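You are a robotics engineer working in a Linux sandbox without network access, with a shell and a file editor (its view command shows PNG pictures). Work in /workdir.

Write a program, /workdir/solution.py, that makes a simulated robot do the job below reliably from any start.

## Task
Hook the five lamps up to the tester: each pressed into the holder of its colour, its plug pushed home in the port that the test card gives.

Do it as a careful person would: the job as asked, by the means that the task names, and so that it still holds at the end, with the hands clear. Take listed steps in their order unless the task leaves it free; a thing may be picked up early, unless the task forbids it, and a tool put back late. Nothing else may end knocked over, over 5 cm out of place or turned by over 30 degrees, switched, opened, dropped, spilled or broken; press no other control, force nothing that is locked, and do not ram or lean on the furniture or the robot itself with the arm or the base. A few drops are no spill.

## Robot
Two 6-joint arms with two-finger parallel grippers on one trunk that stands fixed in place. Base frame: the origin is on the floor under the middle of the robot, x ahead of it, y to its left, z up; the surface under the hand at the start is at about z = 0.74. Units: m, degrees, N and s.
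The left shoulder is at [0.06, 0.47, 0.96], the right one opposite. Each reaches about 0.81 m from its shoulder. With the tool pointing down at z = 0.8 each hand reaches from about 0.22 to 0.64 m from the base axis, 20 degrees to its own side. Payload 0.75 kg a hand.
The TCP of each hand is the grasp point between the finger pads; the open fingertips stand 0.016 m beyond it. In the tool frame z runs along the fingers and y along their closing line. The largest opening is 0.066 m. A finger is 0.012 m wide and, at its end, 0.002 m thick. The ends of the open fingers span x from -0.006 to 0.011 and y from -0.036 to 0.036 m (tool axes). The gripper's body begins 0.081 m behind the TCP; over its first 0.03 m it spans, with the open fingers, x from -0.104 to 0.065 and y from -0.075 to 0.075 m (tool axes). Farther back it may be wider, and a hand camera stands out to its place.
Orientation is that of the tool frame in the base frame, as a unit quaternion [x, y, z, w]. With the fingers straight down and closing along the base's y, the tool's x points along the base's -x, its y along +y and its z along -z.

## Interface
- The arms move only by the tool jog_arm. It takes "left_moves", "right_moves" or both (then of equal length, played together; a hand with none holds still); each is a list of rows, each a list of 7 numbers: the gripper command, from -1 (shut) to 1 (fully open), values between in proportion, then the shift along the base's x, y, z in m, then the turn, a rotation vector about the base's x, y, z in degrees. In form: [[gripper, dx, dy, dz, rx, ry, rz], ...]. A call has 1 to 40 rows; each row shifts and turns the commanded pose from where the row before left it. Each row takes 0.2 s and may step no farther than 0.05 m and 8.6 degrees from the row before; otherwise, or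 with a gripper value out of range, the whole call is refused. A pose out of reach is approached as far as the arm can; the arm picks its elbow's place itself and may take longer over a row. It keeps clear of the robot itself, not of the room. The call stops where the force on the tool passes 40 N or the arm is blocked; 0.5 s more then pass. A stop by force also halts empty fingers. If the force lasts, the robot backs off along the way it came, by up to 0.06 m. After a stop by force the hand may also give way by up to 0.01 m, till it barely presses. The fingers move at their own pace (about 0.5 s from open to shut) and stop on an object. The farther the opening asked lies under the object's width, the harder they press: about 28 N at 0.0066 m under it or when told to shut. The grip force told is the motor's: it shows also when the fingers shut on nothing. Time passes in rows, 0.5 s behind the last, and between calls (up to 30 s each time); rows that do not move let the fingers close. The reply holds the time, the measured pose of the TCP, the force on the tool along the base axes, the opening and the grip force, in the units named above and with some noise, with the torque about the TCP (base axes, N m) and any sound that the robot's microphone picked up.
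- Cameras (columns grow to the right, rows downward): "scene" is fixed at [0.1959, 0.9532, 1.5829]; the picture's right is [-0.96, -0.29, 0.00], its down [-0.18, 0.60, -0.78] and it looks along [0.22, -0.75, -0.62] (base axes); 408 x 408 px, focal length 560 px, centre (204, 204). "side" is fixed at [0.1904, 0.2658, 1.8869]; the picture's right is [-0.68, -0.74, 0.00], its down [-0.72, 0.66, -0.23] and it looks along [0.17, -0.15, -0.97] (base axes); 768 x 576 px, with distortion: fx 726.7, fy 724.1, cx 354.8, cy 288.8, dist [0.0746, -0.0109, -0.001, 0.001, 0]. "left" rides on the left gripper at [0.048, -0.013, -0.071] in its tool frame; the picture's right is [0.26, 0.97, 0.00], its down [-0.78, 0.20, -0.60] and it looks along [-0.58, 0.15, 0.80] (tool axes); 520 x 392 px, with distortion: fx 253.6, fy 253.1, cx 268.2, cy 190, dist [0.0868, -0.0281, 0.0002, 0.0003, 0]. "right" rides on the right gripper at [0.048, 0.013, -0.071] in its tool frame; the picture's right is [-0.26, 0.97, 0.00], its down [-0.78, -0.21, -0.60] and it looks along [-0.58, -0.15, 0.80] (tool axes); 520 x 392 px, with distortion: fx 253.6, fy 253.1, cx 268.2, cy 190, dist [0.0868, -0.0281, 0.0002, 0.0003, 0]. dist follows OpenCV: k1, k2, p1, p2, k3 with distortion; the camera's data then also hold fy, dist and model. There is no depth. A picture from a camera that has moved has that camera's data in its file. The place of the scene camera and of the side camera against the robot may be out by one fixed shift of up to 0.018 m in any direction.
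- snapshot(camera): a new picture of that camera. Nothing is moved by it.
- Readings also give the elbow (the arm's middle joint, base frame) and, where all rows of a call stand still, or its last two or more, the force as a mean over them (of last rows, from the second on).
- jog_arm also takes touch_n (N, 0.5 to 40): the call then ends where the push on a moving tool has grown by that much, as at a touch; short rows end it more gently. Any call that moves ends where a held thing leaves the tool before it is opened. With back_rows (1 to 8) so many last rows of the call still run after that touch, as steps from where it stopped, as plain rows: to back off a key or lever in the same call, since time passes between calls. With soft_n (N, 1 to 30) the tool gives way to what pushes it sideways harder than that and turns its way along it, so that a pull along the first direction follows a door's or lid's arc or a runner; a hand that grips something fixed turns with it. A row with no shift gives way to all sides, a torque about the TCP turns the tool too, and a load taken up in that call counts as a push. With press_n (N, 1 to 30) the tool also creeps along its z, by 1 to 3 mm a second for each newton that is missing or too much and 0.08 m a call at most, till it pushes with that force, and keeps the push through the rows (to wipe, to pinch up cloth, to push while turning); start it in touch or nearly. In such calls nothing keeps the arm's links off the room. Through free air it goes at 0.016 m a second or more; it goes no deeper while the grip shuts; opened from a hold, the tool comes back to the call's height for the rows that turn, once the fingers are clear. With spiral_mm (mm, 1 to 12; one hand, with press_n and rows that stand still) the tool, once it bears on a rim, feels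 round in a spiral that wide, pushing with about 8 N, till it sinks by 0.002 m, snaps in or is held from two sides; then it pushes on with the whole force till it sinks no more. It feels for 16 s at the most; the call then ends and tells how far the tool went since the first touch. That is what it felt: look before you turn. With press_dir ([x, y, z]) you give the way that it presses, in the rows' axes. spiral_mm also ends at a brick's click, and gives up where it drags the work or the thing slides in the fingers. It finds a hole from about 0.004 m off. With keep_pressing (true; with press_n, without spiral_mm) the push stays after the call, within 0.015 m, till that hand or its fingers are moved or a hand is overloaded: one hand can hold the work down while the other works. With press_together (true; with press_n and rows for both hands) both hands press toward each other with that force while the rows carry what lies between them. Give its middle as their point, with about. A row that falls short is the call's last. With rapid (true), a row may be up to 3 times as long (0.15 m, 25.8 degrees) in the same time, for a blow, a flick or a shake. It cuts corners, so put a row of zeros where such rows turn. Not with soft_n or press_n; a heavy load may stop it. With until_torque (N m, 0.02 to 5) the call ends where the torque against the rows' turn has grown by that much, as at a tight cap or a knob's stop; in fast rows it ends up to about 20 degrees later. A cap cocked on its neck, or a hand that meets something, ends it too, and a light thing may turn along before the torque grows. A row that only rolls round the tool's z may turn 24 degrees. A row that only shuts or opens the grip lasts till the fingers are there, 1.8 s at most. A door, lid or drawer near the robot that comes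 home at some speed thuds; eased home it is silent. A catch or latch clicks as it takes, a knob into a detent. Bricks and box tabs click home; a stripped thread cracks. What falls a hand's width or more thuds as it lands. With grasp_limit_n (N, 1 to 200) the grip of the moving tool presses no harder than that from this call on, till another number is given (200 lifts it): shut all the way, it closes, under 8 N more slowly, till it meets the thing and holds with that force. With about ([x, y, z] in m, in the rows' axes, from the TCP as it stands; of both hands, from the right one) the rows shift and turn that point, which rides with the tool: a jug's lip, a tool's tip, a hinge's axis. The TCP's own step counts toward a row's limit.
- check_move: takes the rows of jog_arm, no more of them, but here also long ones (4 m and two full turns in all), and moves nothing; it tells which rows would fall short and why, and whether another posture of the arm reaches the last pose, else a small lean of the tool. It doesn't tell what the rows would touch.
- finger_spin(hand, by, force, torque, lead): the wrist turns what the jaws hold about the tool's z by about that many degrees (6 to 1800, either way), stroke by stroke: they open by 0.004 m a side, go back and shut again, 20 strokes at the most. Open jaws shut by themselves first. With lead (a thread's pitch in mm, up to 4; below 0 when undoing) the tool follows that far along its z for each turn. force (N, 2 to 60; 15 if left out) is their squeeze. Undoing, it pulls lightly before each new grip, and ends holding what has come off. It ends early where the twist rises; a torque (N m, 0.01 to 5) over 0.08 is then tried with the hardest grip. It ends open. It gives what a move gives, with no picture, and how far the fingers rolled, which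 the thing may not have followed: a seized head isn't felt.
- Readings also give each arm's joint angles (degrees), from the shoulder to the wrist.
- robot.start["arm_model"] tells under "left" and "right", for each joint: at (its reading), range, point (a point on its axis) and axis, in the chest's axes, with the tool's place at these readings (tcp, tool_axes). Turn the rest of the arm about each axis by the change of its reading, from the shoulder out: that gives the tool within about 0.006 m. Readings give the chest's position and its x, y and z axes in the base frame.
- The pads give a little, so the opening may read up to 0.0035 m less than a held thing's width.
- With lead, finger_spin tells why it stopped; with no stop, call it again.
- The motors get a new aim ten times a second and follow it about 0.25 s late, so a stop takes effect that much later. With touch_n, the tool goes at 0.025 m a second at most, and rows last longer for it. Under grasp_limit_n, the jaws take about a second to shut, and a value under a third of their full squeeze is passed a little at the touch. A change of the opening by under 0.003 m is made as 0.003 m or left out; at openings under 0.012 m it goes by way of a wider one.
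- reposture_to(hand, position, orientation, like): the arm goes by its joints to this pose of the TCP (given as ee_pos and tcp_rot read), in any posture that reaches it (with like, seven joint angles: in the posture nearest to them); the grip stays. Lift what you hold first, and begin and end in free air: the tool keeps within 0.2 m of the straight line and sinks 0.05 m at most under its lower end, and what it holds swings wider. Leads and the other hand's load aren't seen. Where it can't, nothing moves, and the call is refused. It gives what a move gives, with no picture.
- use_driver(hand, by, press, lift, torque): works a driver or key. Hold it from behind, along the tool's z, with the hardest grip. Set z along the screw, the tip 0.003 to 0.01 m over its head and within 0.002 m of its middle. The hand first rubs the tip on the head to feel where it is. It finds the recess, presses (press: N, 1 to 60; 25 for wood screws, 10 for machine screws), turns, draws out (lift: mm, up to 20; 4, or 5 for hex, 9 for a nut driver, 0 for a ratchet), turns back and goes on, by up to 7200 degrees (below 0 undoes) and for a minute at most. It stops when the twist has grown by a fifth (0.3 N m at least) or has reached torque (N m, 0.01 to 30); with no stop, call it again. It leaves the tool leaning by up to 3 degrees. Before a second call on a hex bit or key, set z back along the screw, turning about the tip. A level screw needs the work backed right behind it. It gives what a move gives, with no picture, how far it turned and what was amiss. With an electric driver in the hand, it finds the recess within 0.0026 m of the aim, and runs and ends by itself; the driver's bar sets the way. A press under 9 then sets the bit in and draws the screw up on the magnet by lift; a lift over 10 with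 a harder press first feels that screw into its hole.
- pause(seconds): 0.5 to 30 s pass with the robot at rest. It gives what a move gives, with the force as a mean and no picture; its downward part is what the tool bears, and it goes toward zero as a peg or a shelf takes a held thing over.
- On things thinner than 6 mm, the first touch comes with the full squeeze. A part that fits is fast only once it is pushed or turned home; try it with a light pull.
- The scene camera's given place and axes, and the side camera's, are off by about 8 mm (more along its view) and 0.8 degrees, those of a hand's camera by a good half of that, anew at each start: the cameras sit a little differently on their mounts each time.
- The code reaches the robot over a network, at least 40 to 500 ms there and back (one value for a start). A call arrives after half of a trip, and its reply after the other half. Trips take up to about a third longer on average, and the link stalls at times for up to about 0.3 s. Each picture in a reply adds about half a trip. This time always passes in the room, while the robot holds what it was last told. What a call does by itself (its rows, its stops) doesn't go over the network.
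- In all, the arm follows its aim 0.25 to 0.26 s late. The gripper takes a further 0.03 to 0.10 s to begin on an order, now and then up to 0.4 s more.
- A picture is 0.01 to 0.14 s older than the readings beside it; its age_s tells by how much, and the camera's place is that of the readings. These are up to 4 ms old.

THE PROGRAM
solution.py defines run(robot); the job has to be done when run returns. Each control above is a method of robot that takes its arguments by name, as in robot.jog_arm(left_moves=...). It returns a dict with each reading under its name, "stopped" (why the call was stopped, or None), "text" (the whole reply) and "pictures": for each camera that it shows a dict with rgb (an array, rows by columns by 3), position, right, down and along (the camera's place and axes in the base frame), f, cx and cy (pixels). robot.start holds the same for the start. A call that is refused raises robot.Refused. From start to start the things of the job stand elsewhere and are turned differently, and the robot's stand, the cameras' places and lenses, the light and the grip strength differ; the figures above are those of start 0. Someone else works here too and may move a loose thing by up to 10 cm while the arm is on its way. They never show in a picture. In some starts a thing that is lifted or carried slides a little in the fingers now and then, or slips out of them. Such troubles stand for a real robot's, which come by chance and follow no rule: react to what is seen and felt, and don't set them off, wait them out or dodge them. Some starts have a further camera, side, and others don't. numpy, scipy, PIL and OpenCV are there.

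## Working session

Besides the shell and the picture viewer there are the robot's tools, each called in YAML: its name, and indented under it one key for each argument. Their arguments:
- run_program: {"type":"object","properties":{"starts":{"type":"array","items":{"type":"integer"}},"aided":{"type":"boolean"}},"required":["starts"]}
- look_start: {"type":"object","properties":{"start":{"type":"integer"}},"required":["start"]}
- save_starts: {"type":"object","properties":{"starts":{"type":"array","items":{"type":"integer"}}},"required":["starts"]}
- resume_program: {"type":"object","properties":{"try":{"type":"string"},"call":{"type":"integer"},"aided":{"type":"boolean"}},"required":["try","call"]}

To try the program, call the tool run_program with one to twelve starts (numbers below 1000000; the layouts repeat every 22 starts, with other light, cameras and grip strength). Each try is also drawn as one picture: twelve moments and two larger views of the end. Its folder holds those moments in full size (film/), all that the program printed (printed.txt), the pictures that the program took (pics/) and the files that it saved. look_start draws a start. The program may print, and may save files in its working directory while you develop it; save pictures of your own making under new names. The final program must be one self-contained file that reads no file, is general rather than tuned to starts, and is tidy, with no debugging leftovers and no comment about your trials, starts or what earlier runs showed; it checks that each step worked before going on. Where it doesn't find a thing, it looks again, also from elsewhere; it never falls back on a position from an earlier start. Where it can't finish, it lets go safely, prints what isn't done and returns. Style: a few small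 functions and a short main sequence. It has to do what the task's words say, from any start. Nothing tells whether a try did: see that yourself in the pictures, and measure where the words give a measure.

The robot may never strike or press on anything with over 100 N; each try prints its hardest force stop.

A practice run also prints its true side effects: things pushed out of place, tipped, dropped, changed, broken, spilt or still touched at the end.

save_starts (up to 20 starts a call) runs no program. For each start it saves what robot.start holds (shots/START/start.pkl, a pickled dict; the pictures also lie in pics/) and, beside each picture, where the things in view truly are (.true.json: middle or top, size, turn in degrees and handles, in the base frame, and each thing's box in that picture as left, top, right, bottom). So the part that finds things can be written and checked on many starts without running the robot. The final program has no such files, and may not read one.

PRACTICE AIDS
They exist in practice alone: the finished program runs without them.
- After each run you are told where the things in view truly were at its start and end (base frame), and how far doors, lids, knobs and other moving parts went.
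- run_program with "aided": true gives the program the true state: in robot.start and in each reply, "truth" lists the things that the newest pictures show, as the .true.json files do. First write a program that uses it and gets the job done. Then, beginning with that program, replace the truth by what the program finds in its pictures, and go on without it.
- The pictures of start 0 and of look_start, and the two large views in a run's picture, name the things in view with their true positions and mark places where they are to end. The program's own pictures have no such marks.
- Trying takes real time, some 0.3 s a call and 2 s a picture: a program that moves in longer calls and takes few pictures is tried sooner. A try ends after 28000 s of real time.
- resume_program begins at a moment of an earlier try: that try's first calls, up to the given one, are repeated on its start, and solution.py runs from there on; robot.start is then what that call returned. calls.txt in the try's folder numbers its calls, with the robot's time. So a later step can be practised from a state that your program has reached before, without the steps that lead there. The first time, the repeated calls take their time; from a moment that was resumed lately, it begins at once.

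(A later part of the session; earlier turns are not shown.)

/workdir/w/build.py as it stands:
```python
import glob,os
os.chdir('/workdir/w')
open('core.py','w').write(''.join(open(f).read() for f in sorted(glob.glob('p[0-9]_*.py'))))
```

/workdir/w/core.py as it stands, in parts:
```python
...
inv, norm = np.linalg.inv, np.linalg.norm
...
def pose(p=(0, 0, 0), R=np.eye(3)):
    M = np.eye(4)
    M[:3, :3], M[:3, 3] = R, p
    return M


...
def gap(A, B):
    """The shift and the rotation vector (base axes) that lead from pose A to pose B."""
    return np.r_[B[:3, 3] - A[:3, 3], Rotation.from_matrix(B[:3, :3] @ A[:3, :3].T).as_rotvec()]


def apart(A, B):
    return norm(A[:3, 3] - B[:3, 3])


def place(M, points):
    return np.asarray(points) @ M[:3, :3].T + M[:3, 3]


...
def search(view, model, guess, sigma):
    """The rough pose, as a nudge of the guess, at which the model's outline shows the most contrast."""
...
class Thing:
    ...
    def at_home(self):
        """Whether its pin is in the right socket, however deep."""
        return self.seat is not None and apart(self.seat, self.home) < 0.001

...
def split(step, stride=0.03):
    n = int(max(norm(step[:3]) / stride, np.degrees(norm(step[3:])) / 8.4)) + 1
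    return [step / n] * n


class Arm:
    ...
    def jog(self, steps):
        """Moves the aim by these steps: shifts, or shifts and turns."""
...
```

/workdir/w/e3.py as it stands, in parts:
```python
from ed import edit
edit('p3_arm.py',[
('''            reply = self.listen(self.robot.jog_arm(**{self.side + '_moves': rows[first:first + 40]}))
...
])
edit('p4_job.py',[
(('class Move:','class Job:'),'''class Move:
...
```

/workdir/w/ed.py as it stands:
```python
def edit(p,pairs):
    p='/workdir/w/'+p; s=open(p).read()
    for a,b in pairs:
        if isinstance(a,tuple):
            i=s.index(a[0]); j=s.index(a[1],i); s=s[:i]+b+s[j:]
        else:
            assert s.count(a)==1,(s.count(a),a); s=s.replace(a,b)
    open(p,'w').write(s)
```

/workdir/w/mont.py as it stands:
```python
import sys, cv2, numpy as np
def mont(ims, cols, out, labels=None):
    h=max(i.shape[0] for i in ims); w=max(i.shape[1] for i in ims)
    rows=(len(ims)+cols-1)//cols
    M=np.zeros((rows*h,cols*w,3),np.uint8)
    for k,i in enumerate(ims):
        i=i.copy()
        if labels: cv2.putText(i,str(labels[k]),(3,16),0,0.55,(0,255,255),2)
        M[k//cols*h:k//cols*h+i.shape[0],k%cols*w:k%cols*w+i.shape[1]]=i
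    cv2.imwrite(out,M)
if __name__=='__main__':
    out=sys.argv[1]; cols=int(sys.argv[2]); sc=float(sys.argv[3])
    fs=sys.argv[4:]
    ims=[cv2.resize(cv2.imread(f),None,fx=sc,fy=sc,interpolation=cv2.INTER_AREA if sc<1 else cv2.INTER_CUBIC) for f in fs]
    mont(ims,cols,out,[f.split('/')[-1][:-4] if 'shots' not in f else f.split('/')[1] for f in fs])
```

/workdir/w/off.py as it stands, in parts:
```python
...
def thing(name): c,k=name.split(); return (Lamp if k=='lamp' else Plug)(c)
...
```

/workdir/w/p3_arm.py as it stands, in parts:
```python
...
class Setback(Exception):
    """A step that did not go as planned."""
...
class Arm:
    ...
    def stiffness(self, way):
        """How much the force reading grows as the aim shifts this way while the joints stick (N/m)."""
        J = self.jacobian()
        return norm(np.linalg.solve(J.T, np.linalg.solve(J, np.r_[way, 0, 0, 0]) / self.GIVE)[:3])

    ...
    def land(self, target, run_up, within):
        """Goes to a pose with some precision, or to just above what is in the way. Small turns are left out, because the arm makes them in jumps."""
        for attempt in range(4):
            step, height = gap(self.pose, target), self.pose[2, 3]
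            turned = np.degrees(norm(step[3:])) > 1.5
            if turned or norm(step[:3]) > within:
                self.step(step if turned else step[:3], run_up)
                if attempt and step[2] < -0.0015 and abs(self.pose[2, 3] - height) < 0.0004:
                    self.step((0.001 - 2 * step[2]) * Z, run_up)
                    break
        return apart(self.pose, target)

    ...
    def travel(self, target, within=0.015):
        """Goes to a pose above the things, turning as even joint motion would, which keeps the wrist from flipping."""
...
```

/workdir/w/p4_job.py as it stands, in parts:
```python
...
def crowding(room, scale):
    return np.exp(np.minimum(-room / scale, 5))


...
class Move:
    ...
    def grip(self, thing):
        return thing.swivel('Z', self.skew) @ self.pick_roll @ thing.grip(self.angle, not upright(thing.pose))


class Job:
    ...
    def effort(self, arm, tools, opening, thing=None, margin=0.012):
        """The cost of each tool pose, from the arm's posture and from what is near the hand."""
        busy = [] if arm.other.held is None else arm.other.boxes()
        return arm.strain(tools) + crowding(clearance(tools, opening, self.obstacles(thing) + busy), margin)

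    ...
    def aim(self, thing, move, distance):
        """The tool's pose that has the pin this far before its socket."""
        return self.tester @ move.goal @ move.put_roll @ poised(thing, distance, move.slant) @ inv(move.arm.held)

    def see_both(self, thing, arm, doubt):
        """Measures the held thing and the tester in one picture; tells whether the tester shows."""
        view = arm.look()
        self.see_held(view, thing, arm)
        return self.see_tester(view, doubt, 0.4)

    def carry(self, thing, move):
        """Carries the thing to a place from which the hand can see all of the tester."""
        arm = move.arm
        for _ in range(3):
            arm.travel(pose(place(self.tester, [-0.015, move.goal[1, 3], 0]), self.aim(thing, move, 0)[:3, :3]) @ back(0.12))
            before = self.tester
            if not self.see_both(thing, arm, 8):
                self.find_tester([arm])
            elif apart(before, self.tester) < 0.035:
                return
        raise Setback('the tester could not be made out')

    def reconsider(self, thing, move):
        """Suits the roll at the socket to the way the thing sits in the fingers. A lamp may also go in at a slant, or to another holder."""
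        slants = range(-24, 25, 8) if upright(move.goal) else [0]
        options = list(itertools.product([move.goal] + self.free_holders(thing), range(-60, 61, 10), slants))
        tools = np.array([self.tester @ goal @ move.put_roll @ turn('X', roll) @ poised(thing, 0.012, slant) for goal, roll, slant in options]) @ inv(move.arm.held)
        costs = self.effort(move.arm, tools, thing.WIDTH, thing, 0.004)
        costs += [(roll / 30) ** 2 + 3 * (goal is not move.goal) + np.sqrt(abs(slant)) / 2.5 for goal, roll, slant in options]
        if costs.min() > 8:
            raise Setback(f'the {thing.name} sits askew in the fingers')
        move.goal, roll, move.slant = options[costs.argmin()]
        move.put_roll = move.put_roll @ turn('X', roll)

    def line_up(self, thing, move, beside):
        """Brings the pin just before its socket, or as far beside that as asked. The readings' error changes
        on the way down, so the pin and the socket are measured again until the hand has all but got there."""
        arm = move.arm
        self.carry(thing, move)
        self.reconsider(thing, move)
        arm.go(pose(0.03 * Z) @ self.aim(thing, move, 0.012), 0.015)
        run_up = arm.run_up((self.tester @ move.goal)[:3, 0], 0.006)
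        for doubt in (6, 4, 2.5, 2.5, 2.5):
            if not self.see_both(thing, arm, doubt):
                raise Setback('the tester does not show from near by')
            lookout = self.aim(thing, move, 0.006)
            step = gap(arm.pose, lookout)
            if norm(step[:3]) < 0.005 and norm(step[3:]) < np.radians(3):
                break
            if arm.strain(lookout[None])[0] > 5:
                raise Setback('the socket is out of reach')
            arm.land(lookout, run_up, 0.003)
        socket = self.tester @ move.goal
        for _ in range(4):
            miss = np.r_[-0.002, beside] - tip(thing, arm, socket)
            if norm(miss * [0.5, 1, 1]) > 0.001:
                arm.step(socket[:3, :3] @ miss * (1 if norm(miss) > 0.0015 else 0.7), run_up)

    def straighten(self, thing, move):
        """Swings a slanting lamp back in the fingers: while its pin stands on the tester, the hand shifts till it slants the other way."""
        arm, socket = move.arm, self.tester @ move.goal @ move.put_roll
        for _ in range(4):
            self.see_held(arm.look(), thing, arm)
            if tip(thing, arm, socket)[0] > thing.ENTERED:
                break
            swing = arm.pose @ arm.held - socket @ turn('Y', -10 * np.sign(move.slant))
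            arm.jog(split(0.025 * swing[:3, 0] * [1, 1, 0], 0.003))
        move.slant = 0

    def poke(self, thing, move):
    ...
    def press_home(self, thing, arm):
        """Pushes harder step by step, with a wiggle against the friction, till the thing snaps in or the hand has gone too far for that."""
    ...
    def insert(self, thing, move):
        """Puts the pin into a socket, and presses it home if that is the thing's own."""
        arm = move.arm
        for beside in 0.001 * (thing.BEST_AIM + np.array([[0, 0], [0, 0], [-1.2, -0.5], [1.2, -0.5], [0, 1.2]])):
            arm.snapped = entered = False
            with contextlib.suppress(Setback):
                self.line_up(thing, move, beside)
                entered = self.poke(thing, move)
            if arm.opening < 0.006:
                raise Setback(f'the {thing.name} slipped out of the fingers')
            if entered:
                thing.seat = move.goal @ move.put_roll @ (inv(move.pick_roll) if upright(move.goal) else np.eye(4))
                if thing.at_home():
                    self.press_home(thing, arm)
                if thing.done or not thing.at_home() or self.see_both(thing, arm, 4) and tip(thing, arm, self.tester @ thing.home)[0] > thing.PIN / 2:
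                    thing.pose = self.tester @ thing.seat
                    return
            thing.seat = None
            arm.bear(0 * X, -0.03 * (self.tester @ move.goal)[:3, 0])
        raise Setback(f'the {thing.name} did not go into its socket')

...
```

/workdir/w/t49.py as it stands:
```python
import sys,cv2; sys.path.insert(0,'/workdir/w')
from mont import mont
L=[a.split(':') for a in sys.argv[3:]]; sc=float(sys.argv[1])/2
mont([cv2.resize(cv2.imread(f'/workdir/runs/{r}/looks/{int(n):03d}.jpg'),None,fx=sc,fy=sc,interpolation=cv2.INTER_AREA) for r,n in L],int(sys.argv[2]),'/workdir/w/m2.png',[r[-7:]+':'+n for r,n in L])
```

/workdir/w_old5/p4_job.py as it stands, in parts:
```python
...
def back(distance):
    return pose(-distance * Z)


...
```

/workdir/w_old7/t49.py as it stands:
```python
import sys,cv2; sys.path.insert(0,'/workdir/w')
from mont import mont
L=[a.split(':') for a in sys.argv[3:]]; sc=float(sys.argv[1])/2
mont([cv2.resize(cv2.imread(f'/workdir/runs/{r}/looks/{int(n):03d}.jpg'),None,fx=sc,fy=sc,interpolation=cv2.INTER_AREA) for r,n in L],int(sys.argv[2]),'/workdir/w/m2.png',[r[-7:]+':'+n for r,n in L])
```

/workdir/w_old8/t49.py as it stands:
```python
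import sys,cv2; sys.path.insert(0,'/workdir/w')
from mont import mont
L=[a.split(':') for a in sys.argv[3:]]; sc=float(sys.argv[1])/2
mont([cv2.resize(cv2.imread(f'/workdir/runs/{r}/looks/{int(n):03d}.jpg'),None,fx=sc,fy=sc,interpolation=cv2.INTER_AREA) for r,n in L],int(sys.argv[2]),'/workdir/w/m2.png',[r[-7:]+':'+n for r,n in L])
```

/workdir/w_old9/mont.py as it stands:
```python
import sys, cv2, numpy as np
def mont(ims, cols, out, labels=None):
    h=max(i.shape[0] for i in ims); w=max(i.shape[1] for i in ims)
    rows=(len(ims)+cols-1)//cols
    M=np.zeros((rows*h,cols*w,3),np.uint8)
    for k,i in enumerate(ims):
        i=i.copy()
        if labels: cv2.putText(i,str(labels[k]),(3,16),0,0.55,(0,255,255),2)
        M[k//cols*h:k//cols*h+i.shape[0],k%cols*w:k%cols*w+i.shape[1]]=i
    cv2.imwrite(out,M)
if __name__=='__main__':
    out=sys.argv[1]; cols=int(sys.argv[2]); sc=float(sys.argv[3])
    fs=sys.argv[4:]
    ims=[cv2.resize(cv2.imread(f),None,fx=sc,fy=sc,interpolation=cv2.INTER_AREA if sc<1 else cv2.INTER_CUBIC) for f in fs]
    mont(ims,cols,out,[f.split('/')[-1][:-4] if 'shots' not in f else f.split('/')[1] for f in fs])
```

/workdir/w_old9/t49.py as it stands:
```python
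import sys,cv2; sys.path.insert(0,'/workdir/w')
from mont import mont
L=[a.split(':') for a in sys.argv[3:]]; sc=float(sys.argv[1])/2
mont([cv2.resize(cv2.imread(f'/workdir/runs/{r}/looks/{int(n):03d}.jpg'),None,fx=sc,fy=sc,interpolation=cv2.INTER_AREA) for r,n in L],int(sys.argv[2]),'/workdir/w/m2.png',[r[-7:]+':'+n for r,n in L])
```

```bash
cd /workdir/w; python3 t49.py 1 3 049_start163:1 049_start163:2 049_start163:3 049_start163:10 049_start163:11 049_start163:12; grep -A12 "#12 look" ../runs/049_start163/log.txt | cut -c1-150
```

```text
  64   403     #12 look right [541.  33. 865.] [ 53.  51.  66. -75.  24.  84.]
  64   403        fit orange lamp 0.78 (550,36,842 h-75 e-87) d[-0.0 -0.1 0.6 -0.0 -0.2 -0.3] 
  64   403     see_held -> [-0.0 -0.0 -9.1 0.0 25.1 -0.3]
  64   403       fit tester 0.76 (532,-59,798 h-13 e2) FAIL
  64   403     !! SETBACK the tester does not show from near by
  68   410     #13 look right [444.  -6. 854.] [  60.   38.   95. -105.   30.  123.]
  68   410        fit orange lamp 0.78 (452,-3,831 h-74 e-87) d[0.1 0.1 -1.0 -0.0 0.9 0.3] 
  68   410     see_held -> [-0.4 0.1 -10.1 0.1 26.0 0.1]
  68   410       fit tester 0.73 (533,-59,798 h-13 e2) d[0.3 0.4 0.1 -0.0 -0.0 -0.0] 
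  70   412     #14 look right [544.  29. 864.] [ 53.  51.  66. -78.  24.  88.]
  70   412        fit orange lamp 0.77 (552,32,841 h-72 e-87) d[-0.0 0.1 0.1 -0.0 -0.4 -0.0] 
  70   412     see_held -> [-0.3 0.2 -10.0 0.1 25.6 0.1]
  70   412       fit tester 0.76 (533,-59,798 h-13 e2) FAIL
```

View /workdir/w/m2.png

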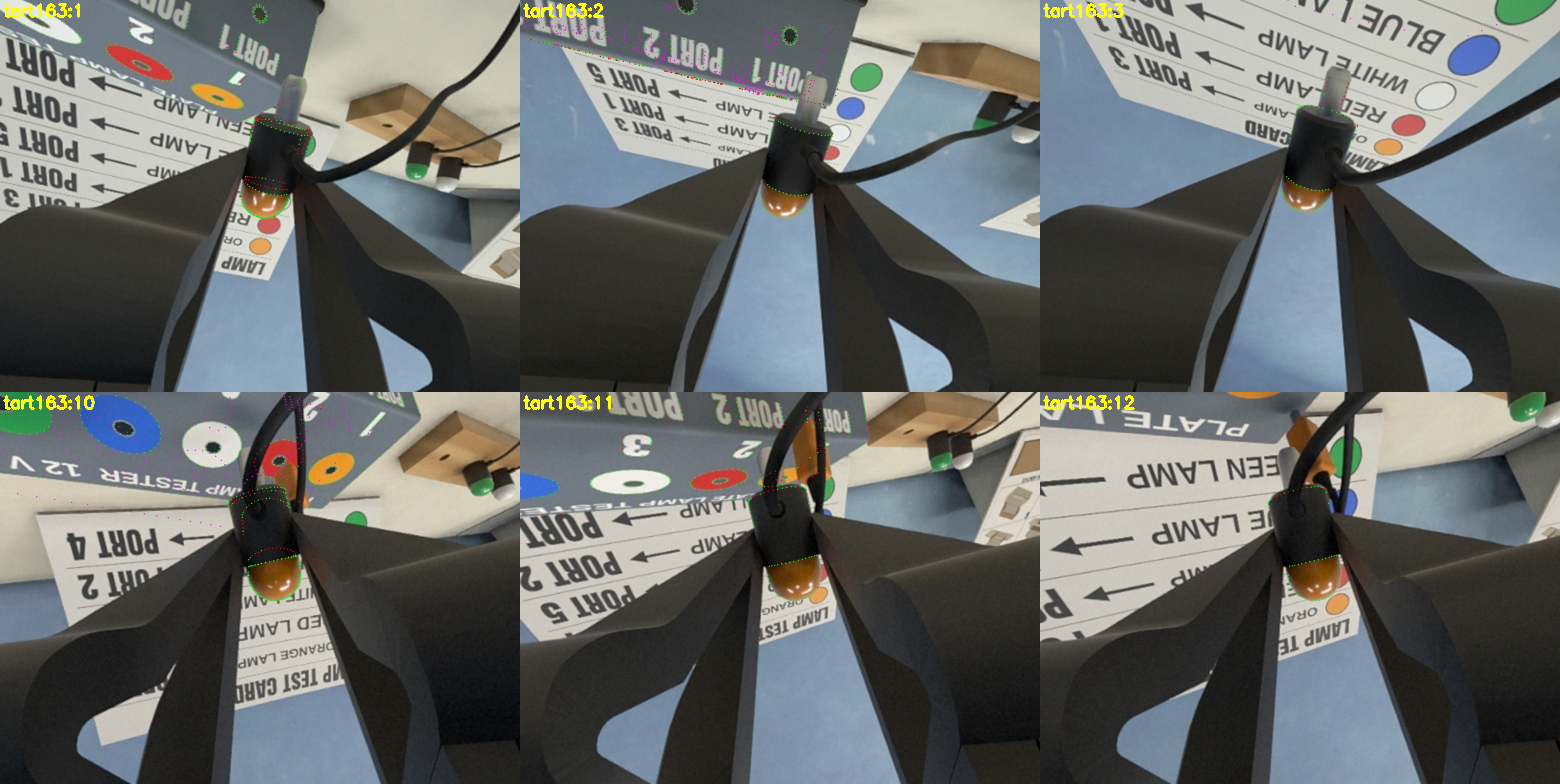

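```bash
cd /workdir/w; python3 - <<'E'
from ed import edit
edit('p4_job.py',[
("        costs = self.effort(move.arm, tools, thing.WIDTH, thing, 0.004)\n","        costs = self.effort(move.arm, tools, thing.WIDTH, thing, 0.004) + crowding(-tools[:, 2, 2] - 0.45, 0.06)\n"),
("""        arm = move.arm
        for _ in range(3):
            arm.travel(pose(place(self.tester, [-0.015, move.goal[1, 3], 0]), self.aim(thing, move, 0)[:3, :3]) @ back(0.12))
""","""        arm, attitude = move.arm, (move.goal @ move.put_roll @ thing.grip(move.angle, False))[:3, :3]
        for _ in range(3):
            arm.travel(self.tester @ pose([-0.015, move.goal[1, 3], 0], attitude) @ back(0.12))
"""),
("            if not self.see_both(thing, arm, doubt):\n                raise Setback('the tester does not show from near by')","            if not self.see_both(thing, arm, doubt) and doubt < 6:\n                raise Setback('the tester does not show from near by')"),
])
edit('p3_arm.py',[
(("        for attempt in range(4):\n            step, height","        return apart(self.pose, target)"),'''        for _ in range(4):
            step = gap(self.pose, target)
            turned = np.degrees(norm(step[3:])) > 1.5
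            if turned or norm(step[:3]) > within:
                self.step(step if turned else step[:3], run_up)
            if self.force[2] > 10:
                self.step((self.force[2] - 5) / self.stiffness(Z) * Z, run_up)
                break
'''),
])
E
python3 build.py; python3 lint.py
```

```text
finger_model unused {'eye'}
read_digits unused {'middle'}
unknown attrs set()
never used set()
1431 lines, longest 190
```

resume_program:
  try: "043_start163"
  call: 97
  aided: true

```text
start 163: the program ran to its end; ended at 337 s after 61 calls; force stops 1, the hardest at 58 N; side effects: none; picture: runs/050_start163/film.png
truly, at the start (base frame, m): orange lamp lead middle [0.454, 0.171, 0.747]; orange plate lamp middle [0.593, 0.188, 0.774], turned -104.0 degrees; orange lamp plug middle [0.379, 0.036, 0.746], turned -106.0 degrees; red lamp lead middle [0.384, -0.252, 0.747]; red plate lamp middle [0.537, -0.276, 0.774], turned -90.0 degrees; red lamp plug middle [0.312, -0.132, 0.746], turned -97.0 degrees; white lamp lead middle [0.458, 0.328, 0.747]; white plate lamp middle [0.621, 0.295, 0.774], turned -104.0 degrees; white lamp plug middle [0.327, 0.276, 0.746], turned 48.0 degrees; blue lamp lead middle [0.371, -0.324, 0.747]; blue plate lamp middle [0.538, -0.331, 0.774], turned -90.0 degrees; blue lamp plug middle [0.257, -0.242, 0.746], turned 123.0 degrees; green lamp lead middle [0.453, 0.255, 0.747]; green plate lamp middle [0.607, 0.241, 0.774], turned -104.0 degrees; green lamp plug middle [0.353, 0.156, 0.746], turned -97.0 degrees; lamp tester middle [0.533, -0.059, 0.768], turned -105.0 degrees
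truly, at the end (base frame, m): orange lamp lead middle [0.459, 0.076, 0.764]; orange plate lamp middle [0.556, 0.035, 0.807], turned -107.0 degrees; orange lamp plug middle [0.342, -0.013, 0.746], turned -67.0 degrees; red lamp lead middle [0.384, -0.252, 0.747]; red plate lamp middle [0.537, -0.276, 0.774], turned -90.0 degrees; red lamp plug middle [0.312, -0.132, 0.746], turned -97.0 degrees; white lamp lead middle [0.456, 0.33, 0.747]; white plate lamp middle [0.621, 0.295, 0.774], turned -106.0 degrees; white lamp plug middle [0.31, 0.294, 0.746], turned 113.0 degrees; blue lamp lead middle [0.371, -0.324, 0.747]; blue plate lamp middle [0.538, -0.331, 0.774], turned -90.0 degrees; blue lamp plug middle [0.257, -0.242, 0.746], turned 123.0 degrees; green lamp lead middle [0.452, 0.256, 0.747]; green plate lamp middle [0.605, 0.242, 0.774], turned -106.0 degrees; green lamp plug middle [0.353, 0.156, 0.746], turned -85.0 degrees; lamp tester middle [0.533, -0.058, 0.768], turned -104.0 degrees
```

```bash
cd /workdir/w; cat ../runs/050_start163/log.txt | grep -v "fit " | cut -c1-170 | head -60
```

```text
   4   246   #1 look left [444.  41. 860.] [ 62.  38.  90. -76.  46. 114.]
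   4   246   see_held -> [0.9 -0.2 -8.1 0.1 20.4 -0.3]
   6   249   #2 look left [429.  22. 869.] [ 64.  38.  90. -80.  45. 113.]
   6   249   see_held -> [0.8 -0.5 -10.5 0.0 23.1 -0.7]
   6   249   reconsider left cost 3.50 angle 145 skew 0 rolls -80,-10 goal (0,96,2 h0 e-90) slant 24
   8   251   #3 look left [540.  -2. 880.] [ 54.  50.  62. -64.  41.  84.]
   8   251   see_held -> [0.8 -0.5 -10.9 0.1 23.3 -0.4]
  10   256   land -> off [-0.1 -0.2 1.2 -0.4 -0.1 -0.3] z850 w3.0 k1.1 (-30.2 2N) (-5.1 4N) (1.2 4N)
  11   256   #4 look left [552.  11. 849.] [ 53.  53.  63. -69.  39.  90.]
  11   256   see_held -> [0.6 -0.7 -11.0 0.3 12.2 0.4]
  12   258   land -> off [0.2 0.0 -1.1 0.1 0.4 -0.1] z848 w3.0 k0.8 (-1.7 4N) (-1.1 3N)
  13   258   #5 look left [553.  10. 849.] [ 52.  54.  55. -47.  43.  69.]
  13   258   see_held -> [0.7 -0.7 -10.8 0.4 13.0 1.2]
  15   264   land -> off [-0.7 0.5 -1.6 -0.0 0.0 -0.2] z849 w3.0 k0.8 (-0.1 3N) (2.7 3N) (-1.6 4N)
  16   264   #6 look left [558.  14. 851.] [ 51.  54.  55. -48.  43.  71.]
  16   264   see_held -> [1.9 -0.4 -10.0 0.3 18.1 0.4]
  17   266   land -> off [-0.9 -1.2 0.9 0.2 -0.0 0.0] z850 w3.0 k1.0 (-1.0 4N) (0.9 4N)
  18   266   #7 look left [554.  15. 849.] [ 52.  53.  61. -60.  40.  82.]
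  18   266   see_held -> [0.4 -0.5 -10.3 0.4 10.3 0.9]
  19   269   land -> off [0.6 -0.2 1.0 -0.3 -0.2 0.2] z848 w3.0 k0.8 (-1.6 4N) (1.0 4N)
  24   275  #8 look left [559.  15. 838.] [ 50.  56.  53. -44.  44.  67.]
  24   275  see_held -> [0.7 -0.8 -10.9 0.4 13.3 0.9]
  26   278  #9 look left [547.  16. 839.] [ 51.  53.  58. -46.  42.  71.]
  26   278  see_held -> [0.6 -0.6 -5.5 0.2 -0.2 -0.3]
  28   280  #10 look left [540.  16. 833.] [ 52.  53.  61. -48.  41.  73.]
  28   280  see_held -> [-1.4 -0.4 1.7 0.2 -15.8 -0.2]
  28   280  poke in (-2.1 0.9 -0.7) (9.4 0.8 0.6) q55,53 slip 0,10
  39   303     > stopped in row 4 (left hand): the force on the tool passed its limit at 58 N (the readings are from after the stop); the commanded pose is now the measur
  39   303  push FAIL 26.7N 9.4 10.1 10.0 10.3 10.4 10.5 13.1 14.4 15.6 15.6 16.1 (16.1 -1.0 -5.9) F [15 23 20 20 26 29 27 34 30 30]
  40   303  #11 look left [526.  24. 820.] [ 52.  52.  63. -45.  42.  73.]
  40   303   !! SETBACK the orange lamp does not show in the fingers
  40   303 recover 
  42   306 mount =========== orange lamp
  42   306  find orange lamp
  44   309   #12 look left [508. 184. 922.] [ 37.  27.  81. -14.  57.  44.]
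  44   309   see_seated -> orange lamp False  true [0.557, 0.034, 0.809] tilt 2
  46   311   #13 look left [510. 155. 922.] [ 39.  30.  75. -14.  59.  45.]
  46   311   see_seated -> orange lamp [-2.3 -0.4 -0.2 -0.0 1.9 0.0]  true [0.557, 0.034, 0.809] tilt 2
  46   311  find -> (557,28,801 h50 e-85) true [0.557, 0.034, 0.809] tilt 2
  46   311  plan -> left cost 1.62 angle 130 skew 0 rolls -20,0 goal (0,96,2 h0 e-90)
  48   315   #14 look left [526.  74. 903.] [ 35.  35.  76.  29.  38. -52.]
  48   315   see_seated -> orange lamp [-2.0 0.0 -0.1 -0.0 1.5 -0.3]  true [0.557, 0.034, 0.809] tilt 2 rel [ 1. 95. 41.]
  48   315  approach -> left cost 1.58 angle 130 skew 0 rolls -20,0 goal (0,96,2 h0 e-90)
  50   320   land -> off [0.7 -0.2 0.2 -0.7 -0.6 -0.2] z846 w6.0 k1.0 (-56.9 4N) (7.0 2N) (0.2 1N)
  51   320   #15 look left [538.  52. 846.] [ 37.  44.  70.  25.  34. -47.]
  53   325   land -> off [-0.5 0.1 0.6 -0.7 -0.4 -0.4] z821 w1.8 k0.9 (-24.7 1N) (0.4 3N) (0.6 1N)
  54   326  pick -> opening 0.0197 off [0.4 -0.0 0.6 -0.0 0.0 -0.0]
  58   333      > heard: snap
  59   334   push SNAP 9.2N 9.7 9.5 10.0 10.5 11.4 (11.4 -4.4 -2.9) F [ 6  9 13 13]
  61   337 cpu 9
```

```bash
cd /workdir/w; python3 - <<'E'
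from ed import edit
edit('p4_job.py',[
("            arm.jog(split(0.025 * swing[:3, 0] * [1, 1, 0], 0.003))\n        move.slant = 0\n","            arm.jog(split(0.025 * swing[:3, 0] * [1, 1, 0], 0.003))\n"),
("                if thing.at_home():\n                    self.press_home(thing, arm)\n                if thing.done","                if thing.at_home() and not move.slant:\n                    self.press_home(thing, arm)\n                if thing.done"),
])
E
python3 build.py; grep -h "poke\|mount ====" ../runs/043_start166/log.txt | cut -c1-120 | tail -n +9;  grep -h -B14 -A22 "was not gripped 0.0355" ../runs/043_start164/log.txt | grep -v "fit " | cut -c1-170
```

```text
 152   326 mount =========== white lamp
 175   382    poke MISS (-1.9 -0.2 0.0) (0.9 -2.4 0.1) q57,56 slip -1,-1
 189   404    poke MISS (-1.5 0.2 -1.1) (1.2 -1.9 0.7) q59,52 slip -1,-3
 202   425    poke MISS (-2.8 -1.2 -0.9) (1.4 -3.8 0.0) q60,47 slip -1,-6
 214   444    poke in (-2.4 0.9 -1.6) (10.2 3.2 -1.2) q60,47 slip -1,-9
 241   501    poke in (-1.3 -0.0 -1.3) (9.5 0.4 -1.2) q38,83 slip 1,-3
 249   515 mount =========== white plug
 269   553    poke in (-2.8 0.0 0.6) (6.1 -0.2 -0.4) q34,101 slip -1,0
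 284   589 mount =========== green lamp
 307   647    poke MISS (-2.1 0.1 -0.8) (1.5 -1.5 -0.9) q58,53 slip -2,-2
 319   666    poke MISS (-1.9 -0.5 -1.2) (1.7 -2.0 -1.3) q58,54 slip -2,-2
 331   684    poke MISS (-2.6 -1.4 -1.2) (1.7 -3.1 -1.1) q58,54 slip -2,-2
 343   702    poke in (-1.1 1.6 -1.4) (12.9 3.7 -0.7) q58,52 slip -2,-5
 370   758    poke in (-2.7 -0.4 -0.1) (10.8 -0.1 -1.4) q35,86 slip 1,-2
 378   773 mount =========== green plug
 398   815    poke in (-1.9 -0.5 0.2) (4.8 -0.2 -0.5) q36,98 slip 1,-1
 416   858 mount =========== orange lamp
 443   922    poke MISS (-1.9 -0.3 -1.0) (1.7 -3.5 -0.6) q59,52 slip -1,-2
 457   945    poke MISS (-2.3 -0.3 -1.0) (3.8 0.2 -0.2) q58,55 slip -1,-2
 469   963    poke in (-2.2 -0.6 -1.3) (13.4 3.0 -0.5) q59,48 slip -2,-8
 475   972 mount =========== orange plug
 498  1019    poke in (-2.3 -0.3 0.0) (4.7 -0.1 -0.2) q36,95 slip 4,-2
 230   583  approach -> right cost 0.67 angle 25 skew 13 rolls 0,-10 goal (-56,-96,-29 h0 e0)
 231   589   land -> off [-0.2 -2.6 0.3 0.1 -0.2 -0.4] z785 w6.0 k2.0 (-60.4 3N) (0.3 4N)
 232   589   #52 look right [ 351. -349.  784.] [ 33.  25. 118. -21.  54. 147.]
 236   599   land -> off [-1.5 -3.3 -8.1 0.0 0.2 0.0] z758 w1.8 k2.2 (-25.6 4N) (-6.9 13N) (3.6 9N) (3.2 4N) (-8.1 24N)
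 237   600   !! SETBACK the white plug was not gripped 0.0355 0.0
 237   600  PRINT the white plug was not gripped; trying again
 237   600  recover 
 239   603  find white plug
 241   607   #53 look right [ 281. -382.  939.] [ 23. -23. 137.  -2.  58.  24.]
 241   607  find -> (358,-371,740 h-66 e3) true [0.356, -0.372, 0.746] tilt 90
 241   607  plan -> right cost 1.28 angle 35 skew 0 rolls 0,-10 goal (-56,-96,-29 h0 e0)
 243   615   #54 look right [ 329. -302.  827.] [ 52.  22. 119. -37.  65. 142.]
```

```bash
cd /workdir/w; python3 t49.py 1 3 043_start166:43 043_start166:69 043_start166:95 043_start164:51 043_start164:52 043_start164:55
```

```text
(no output)
```

View /workdir/w/m2.png

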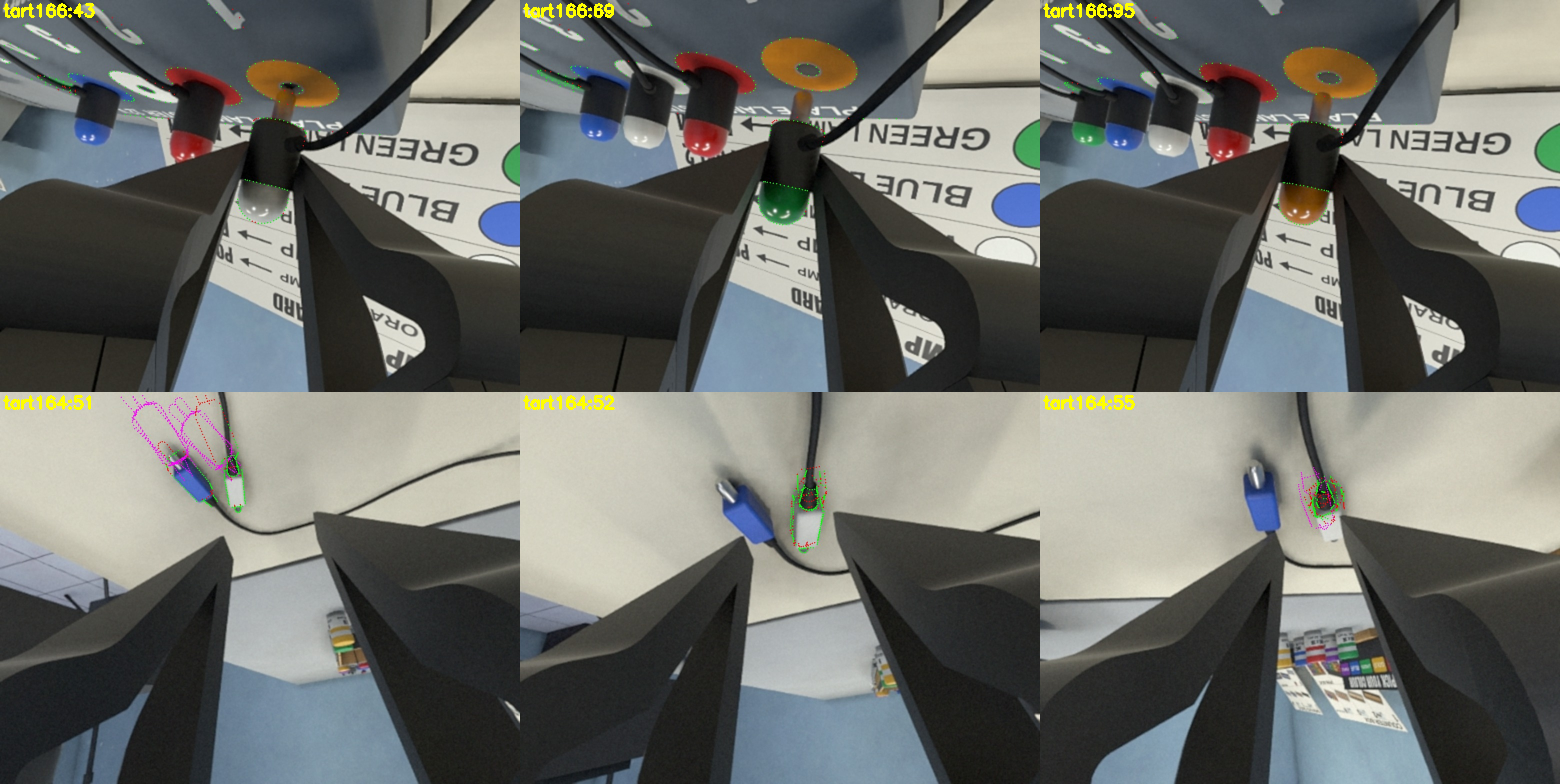

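```bash
cd /workdir/w; cat > t86.py <<'E'
import glob,re,sys,numpy as np,collections
seqs=[]
for d in sorted(glob.glob('/workdir/runs/03[6-9]*')+glob.glob('/workdir/runs/043*')):
    cur=None
    for l in open(d+'/log.txt'):
        if 'mount =====' in l: name=l.split()[-1]
        if 'approach ->' in l:
            cur=dict(d=d[-12:],kind=name,side=l.split('-> ')[1].split()[0],ang=int(l.split('angle ')[1].split()[0]),p=[]); seqs.append(cur)
        m=re.search(r'poke (\w+) \((.*?)\) \((.*?)\) q(-?\d+),(\d+)',l)
        if m and cur: cur['p'].append((m[1]=='in',np.array(m[2].split(),float),np.array(m[3].split(),float),int(m[5])))
for kind in ('lamp','plug'):
    print(kind,collections.Counter(''.join('I' if p[0] else 'm' for p in s['p']) for s in seqs if s['kind']==kind and s['p']))
    for side in ('left','right'):
        for lo,hi in ((0,45),(100,120),(121,135),(136,160)):
            P=[p for s in seqs if s['kind']==kind and s['side']==side and lo<=s['ang']<=hi for p in s['p']]
            if P:
                I=np.array([np.r_[p[1],p[2]] for p in P if p[0]]); M=np.array([np.r_[p[1],p[2]] for p in P if not p[0]]).reshape(-1,6)
                print(' ',side,lo,hi,len(I),len(M),'in',I.mean(0).round(1),I.std(0).round(1)[4:],'miss',M.mean(0).round(1) if len(M) else '')
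for s in seqs:
    if s['kind']=='lamp' and len(s['p'])>1: print(s['d'],s['side'][0],s['ang'],' '.join(f"{'I' if p[0] else 'm'}({p[1][1]:.1f},{p[1][2]:.1f}>{p[2][0]:.0f},{p[2][1]:.1f},{p[2][2]:.1f})" for p in s['p']))
E
python3 t86.py
```

```text
lamp Counter({'I': 245, 'mI': 8, 'mmmmm': 3, 'm': 3, 'mmmI': 3, 'mm': 2, 'mmI': 2, 'mmm': 1})
  left 100 120 52 0 in [-2.1  0.  -0.7 11.5 -0.1 -1.5] [0.8 0.7] miss 
  left 121 135 62 3 in [-2.1  0.  -0.7 11.4  0.3 -1.6] [0.8 0.7] miss [-3.6 -1.2  0.  -0.4 -3.6  2.6]
  left 136 160 14 16 in [-1.7  0.3 -0.9 11.6  1.4 -1.6] [1.4 0.9] miss [-4.   0.6 -0.4  0.7 -0.7  0.2]
  right 100 120 86 9 in [-2.  -0.1 -0.8 10.7 -0.2 -1.2] [0.7 0.6] miss [-3.8  0.7 -0.2 -0.2  1.8  1. ]
  right 121 135 36 3 in [-2.  -0.  -0.8 10.2 -0.2 -1. ] [0.8 0.9] miss [-3.5  0.9  0.   0.3  2.4  1.8]
  right 136 160 8 15 in [-1.7 -0.4 -0.6 10.8 -1.1 -1. ] [0.9 0.8] miss [-2.1 -0.2 -0.8  0.4  2.3 -0. ]
plug Counter({'I': 209, 'mI': 7, 'II': 2, 'mmmm': 1, 'mIIIm': 1})
  left 0 45 92 8 in [-2.1  0.   0.3  5.1  0.3 -0.1] [0.7 0.4] miss [-2.1 -0.2  0.2  1.  -3.3 -0.9]
  right 0 45 131 5 in [-2.1 -0.1  0.2  5.1  0.  -0.1] [0.8 0.4] miss [-2.2  0.6  0.   1.9  2.4 -0.2]
s/036_start0 r 150 m(0.7,-0.5>1,1.4,0.5) I(-0.4,-0.8>12,-1.0,-0.8)
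/036_start10 r 115 m(-1.5,-0.4>0,-1.1,0.3) m(-0.0,-0.2>0,-0.7,0.8) m(-1.9,-1.2>0,-1.2,-0.1) m(0.9,-1.3>-1,4.4,0.7) m(-0.3,0.2>-1,-1.1,0.9)
/036_start10 r 150 m(0.1,-0.5>1,3.6,-0.8) m(-0.3,-0.2>1,3.5,-0.0) m(-1.8,-0.9>0,3.1,-1.1) m(1.2,-1.5>1,4.1,-1.3) m(0.4,0.1>1,3.1,1.0)
/036_start10 r 150 m(0.6,-1.0>1,4.1,-0.2) m(0.1,-0.1>0,3.3,0.8) m(-0.7,-0.9>0,3.3,-0.8) m(1.0,-1.3>1,4.4,-0.9) m(0.2,0.5>1,3.6,1.3)
037_start110 r 150 m(-1.5,-1.9>1,1.4,-0.2) m(-0.7,-1.1>2,0.4,-0.7)
037_start111 l 145 m(0.3,-1.0>2,-0.7,-1.0) m(0.4,-0.7>4,-0.2,-0.3) m(-1.1,-1.3>0,-2.5,0.6) I(0.0,-0.5>10,0.6,-1.3)
037_start113 r 110 m(2.9,0.0>0,4.0,0.4) I(0.4,-0.7>12,-0.5,-1.7)
037_start125 r 135 m(-0.7,-0.5>1,2.5,1.1) I(0.6,-0.1>13,-0.1,-2.7)
039_start137 r 115 m(2.1,-0.5>-0,4.0,1.3) I(-0.0,-1.2>11,-0.7,-1.5)
039_start140 r 135 m(1.9,1.0>-0,2.9,2.4) I(0.2,-0.8>11,0.6,-2.7)
039_start144 l 140 m(15.3,4.8>-12,18.0,1.7) m(-0.8,-1.3>-0,-2.6,0.4) m(-0.1,0.8>-3,-2.9,2.5)
039_start145 r 140 m(-0.4,-1.5>-1,-1.6,0.7) m(-1.3,-0.9>-1,-2.6,1.0)
043_start158 l 135 m(0.1,-0.2>-0,-2.1,2.4) I(-0.7,-0.9>11,0.5,-0.9)
043_start166 l 145 m(-0.2,0.0>1,-2.4,0.1) m(0.2,-1.1>1,-1.9,0.7) m(-1.2,-0.9>1,-3.8,0.0) I(0.9,-1.6>10,3.2,-1.2)
043_start166 l 145 m(0.1,-0.8>2,-1.5,-0.9) m(-0.5,-1.2>2,-2.0,-1.3) m(-1.4,-1.2>2,-3.1,-1.1) I(1.6,-1.4>13,3.7,-0.7)
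043_start166 l 145 m(-0.3,-1.0>2,-3.5,-0.6) m(-0.3,-1.0>4,0.2,-0.2) I(-0.6,-1.3>13,3.0,-0.5)
043_start170 r 115 m(4.2,1.3>-0,4.9,2.2) m(0.3,0.1>-0,2.9,2.1) I(-0.9,-1.6>11,-1.0,-1.9)
043_start175 r 135 m(1.4,-0.4>0,1.8,1.9) I(-1.2,-0.1>9,0.0,-1.8)
043_start175 l 125 m(-1.3,0.7>-1,-3.5,3.3) I(0.0,-1.0>12,-0.2,-1.6)
```

```bash
cd /workdir/w; grep -h -A34 "#54 look" ../runs/043_start164/log.txt | cut -c1-170; grep -h -B6 -A14 "#76 look" ../runs/043_start168/log.txt | grep -v "fit " | cut -c1-170
```

```text
 243   615   #54 look right [ 329. -302.  827.] [ 52.  22. 119. -37.  65. 142.]
 243   615     fit tester 0.61 (486,-171,793 h-12 e-3) FAIL
 243   615     fit tester 0.62 (490,-196,786 h-19 e-5) FAIL
 243   615     fit white plug 0.42 (323,-383,746 h-96 e0) FAIL
 243   615     fit white plug 0.35 (323,-383,746 h-96 e0) FAIL
 243   615     fit white plug 0.44 (323,-383,746 h-96 e0) FAIL
 243   615     fit white plug 0.56 (329,-372,725 h-77 e-36) d[-0.7 5.4 -17.5 6.7 8.1 14.8] 
 243   615     fit white plug 0.71 (332,-373,723 h-78 e-39) d[-0.1 -7.5 -19.1 -11.5 16.6 4.3] 
 243   615     fit white plug 0.19 (285,-372,746 h144 e0) FAIL
 243   615     fit white plug 0.20 (285,-372,746 h144 e0) FAIL
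 243   615     fit white plug 0.25 (285,-372,746 h144 e0) FAIL
 243   615     fit white plug 0.73 (296,-364,725 h108 e-8) d[5.7 -12.9 -13.7 4.7 -18.8 -35.8] 
 243   615     fit white plug 0.21 (287,-373,740 h144 e-30) FAIL
 243   615     fit white plug 0.58 (490,-409,744 h158 e-2) d[-0.8 1.9 -1.9 0.3 1.7 2.4] 
 243   615     fit white plug 0.56 (407,-312,806 h-59 e-14) d[9.6 -5.4 5.0 -1.3 14.1 -11.0] 
 243   615     fit white plug 0.54 (405,-305,812 h-49 e-9) d[2.8 -1.9 10.9 10.1 8.7 -1.5] 
 243   615     fit white plug 0.58 (407,-311,808 h-56 e-12) d[8.1 1.7 8.2 5.8 1.9 -14.1] 
 243   615     fit white plug 0.32 (404,-300,795 h-48 e-30) FAIL
 243   615     fit white plug 0.43 (404,-300,795 h-48 e-30) FAIL
 243   615     fit white plug 0.88 (340,-384,735 h-64 e-4) d[5.6 8.5 -11.4 -2.3 6.6 2.0] 
 243   615  approach -> right cost 1.24 angle 35 skew 0 rolls 0,-10 goal (-56,-96,-29 h0 e0)
 244   628   land -> off [4.4 -2.6 -1.7 -0.1 0.4 -0.2] z782 w6.0 k2.9 (-45.2 3N) (-1.7 3N)
 245   628   #55 look right [ 319. -349.  783.] [ 45.  20. 132. -42.  47. 143.]
 245   628     fit white plug 0.45 (340,-384,735 h-64 e-4) FAIL
 245   628     fit white plug 0.72 (345,-388,723 h-67 e-29) d[7.1 2.4 -12.4 0.4 25.2 -3.2] 
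 245   628     fit white plug 0.54 (345,-384,731 h-66 e-16) d[3.1 0.1 -6.3 15.1 5.9 -10.8] 
 245   628     fit white plug 0.64 (343,-386,724 h-62 e-33) d[7.1 2.1 -2.4 -11.8 3.2 1.5] 
 245   628     fit white plug 0.67 (342,-378,725 h-59 e-48) d[0.1 -0.3 -7.5 -8.5 15.9 -9.8] 
 246   632      > stopped in row 11 (right hand): the force on the tool passed its limit at 48 N (the readings are from after the stop); the commanded pose is now the mea
 246   632   land -> off [6.3 -10.6 -19.9 0.3 -0.1 -0.6] z748 w1.8 k3.2 (-35.9 3N) (-19.9 6N)
 246   632   !! SETBACK the right arm was stopped
 246   632  PRINT the right arm was stopped; trying again
 246   632  recover 
 247   633  find white plug
 249   636   #56 look right [ 280. -385.  936.] [ 23. -24. 139.  -3.  57.  24.]
 368   803     #75 look left [407. 116. 783.] [ 53.  34. 102. -39.  30.  73.]
 368   803     see_held -> [-0.4 0.0 0.4 0.0 -0.3 0.2]
 371   808    poke in (-2.1 -0.2 1.1) (4.7 0.6 0.5) q34,101 slip -0,-0
 371   808    hold_down right y 48
 373   812     #76 look right [393. -40. 948.] [ 55.  27.  75. -10.  61.  29.]
 378   825     land -> off [4.4 -5.8 -6.3 -0.6 0.5 -0.8] z815 w4.0 k1.4 (-33.9 4N) (-10.3 10N) (-8.1 14N) (-7.7 19N) (-6.3 24N)
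 379   827        > stopped in row 6 (right hand): the force on the tool passed its limit at 40 N (the readings are from after the stop); the commanded pose is now the me
 379   827     brace -7.0 F [-3.4 -2.5  1.9] at [-42. -42.  31.] [ 40.  48.  78.  79.  39. -40.]
 379   827     !! SETBACK the right arm was stopped
 388   846       > heard: snap
 390   850    brace 0.0 F [ 2.3  3.3 -6.3] at [-23. -37.  42.] [ 40.  46.  78.  75.  39. -35.]
 391   855    push SNAP 20.5N 4.7 5.5 5.5 5.7 5.9 6.0 6.5 7.0 7.7 11.8 (11.8 1.9 0.7) F [ 8 10 12 11 20 18 25 30 21]
 393   857 check 
 395   860  #77 look left [357. 121. 936.] [53. 19. 89. -9. 67. 56.]
 395   860  see_seated -> orange lamp [0.4 0.3 0.4 -0.0 -0.5 -0.0]  true [0.509, 0.16, 0.807] tilt 0 rel [ 0. 96. 39.]
```

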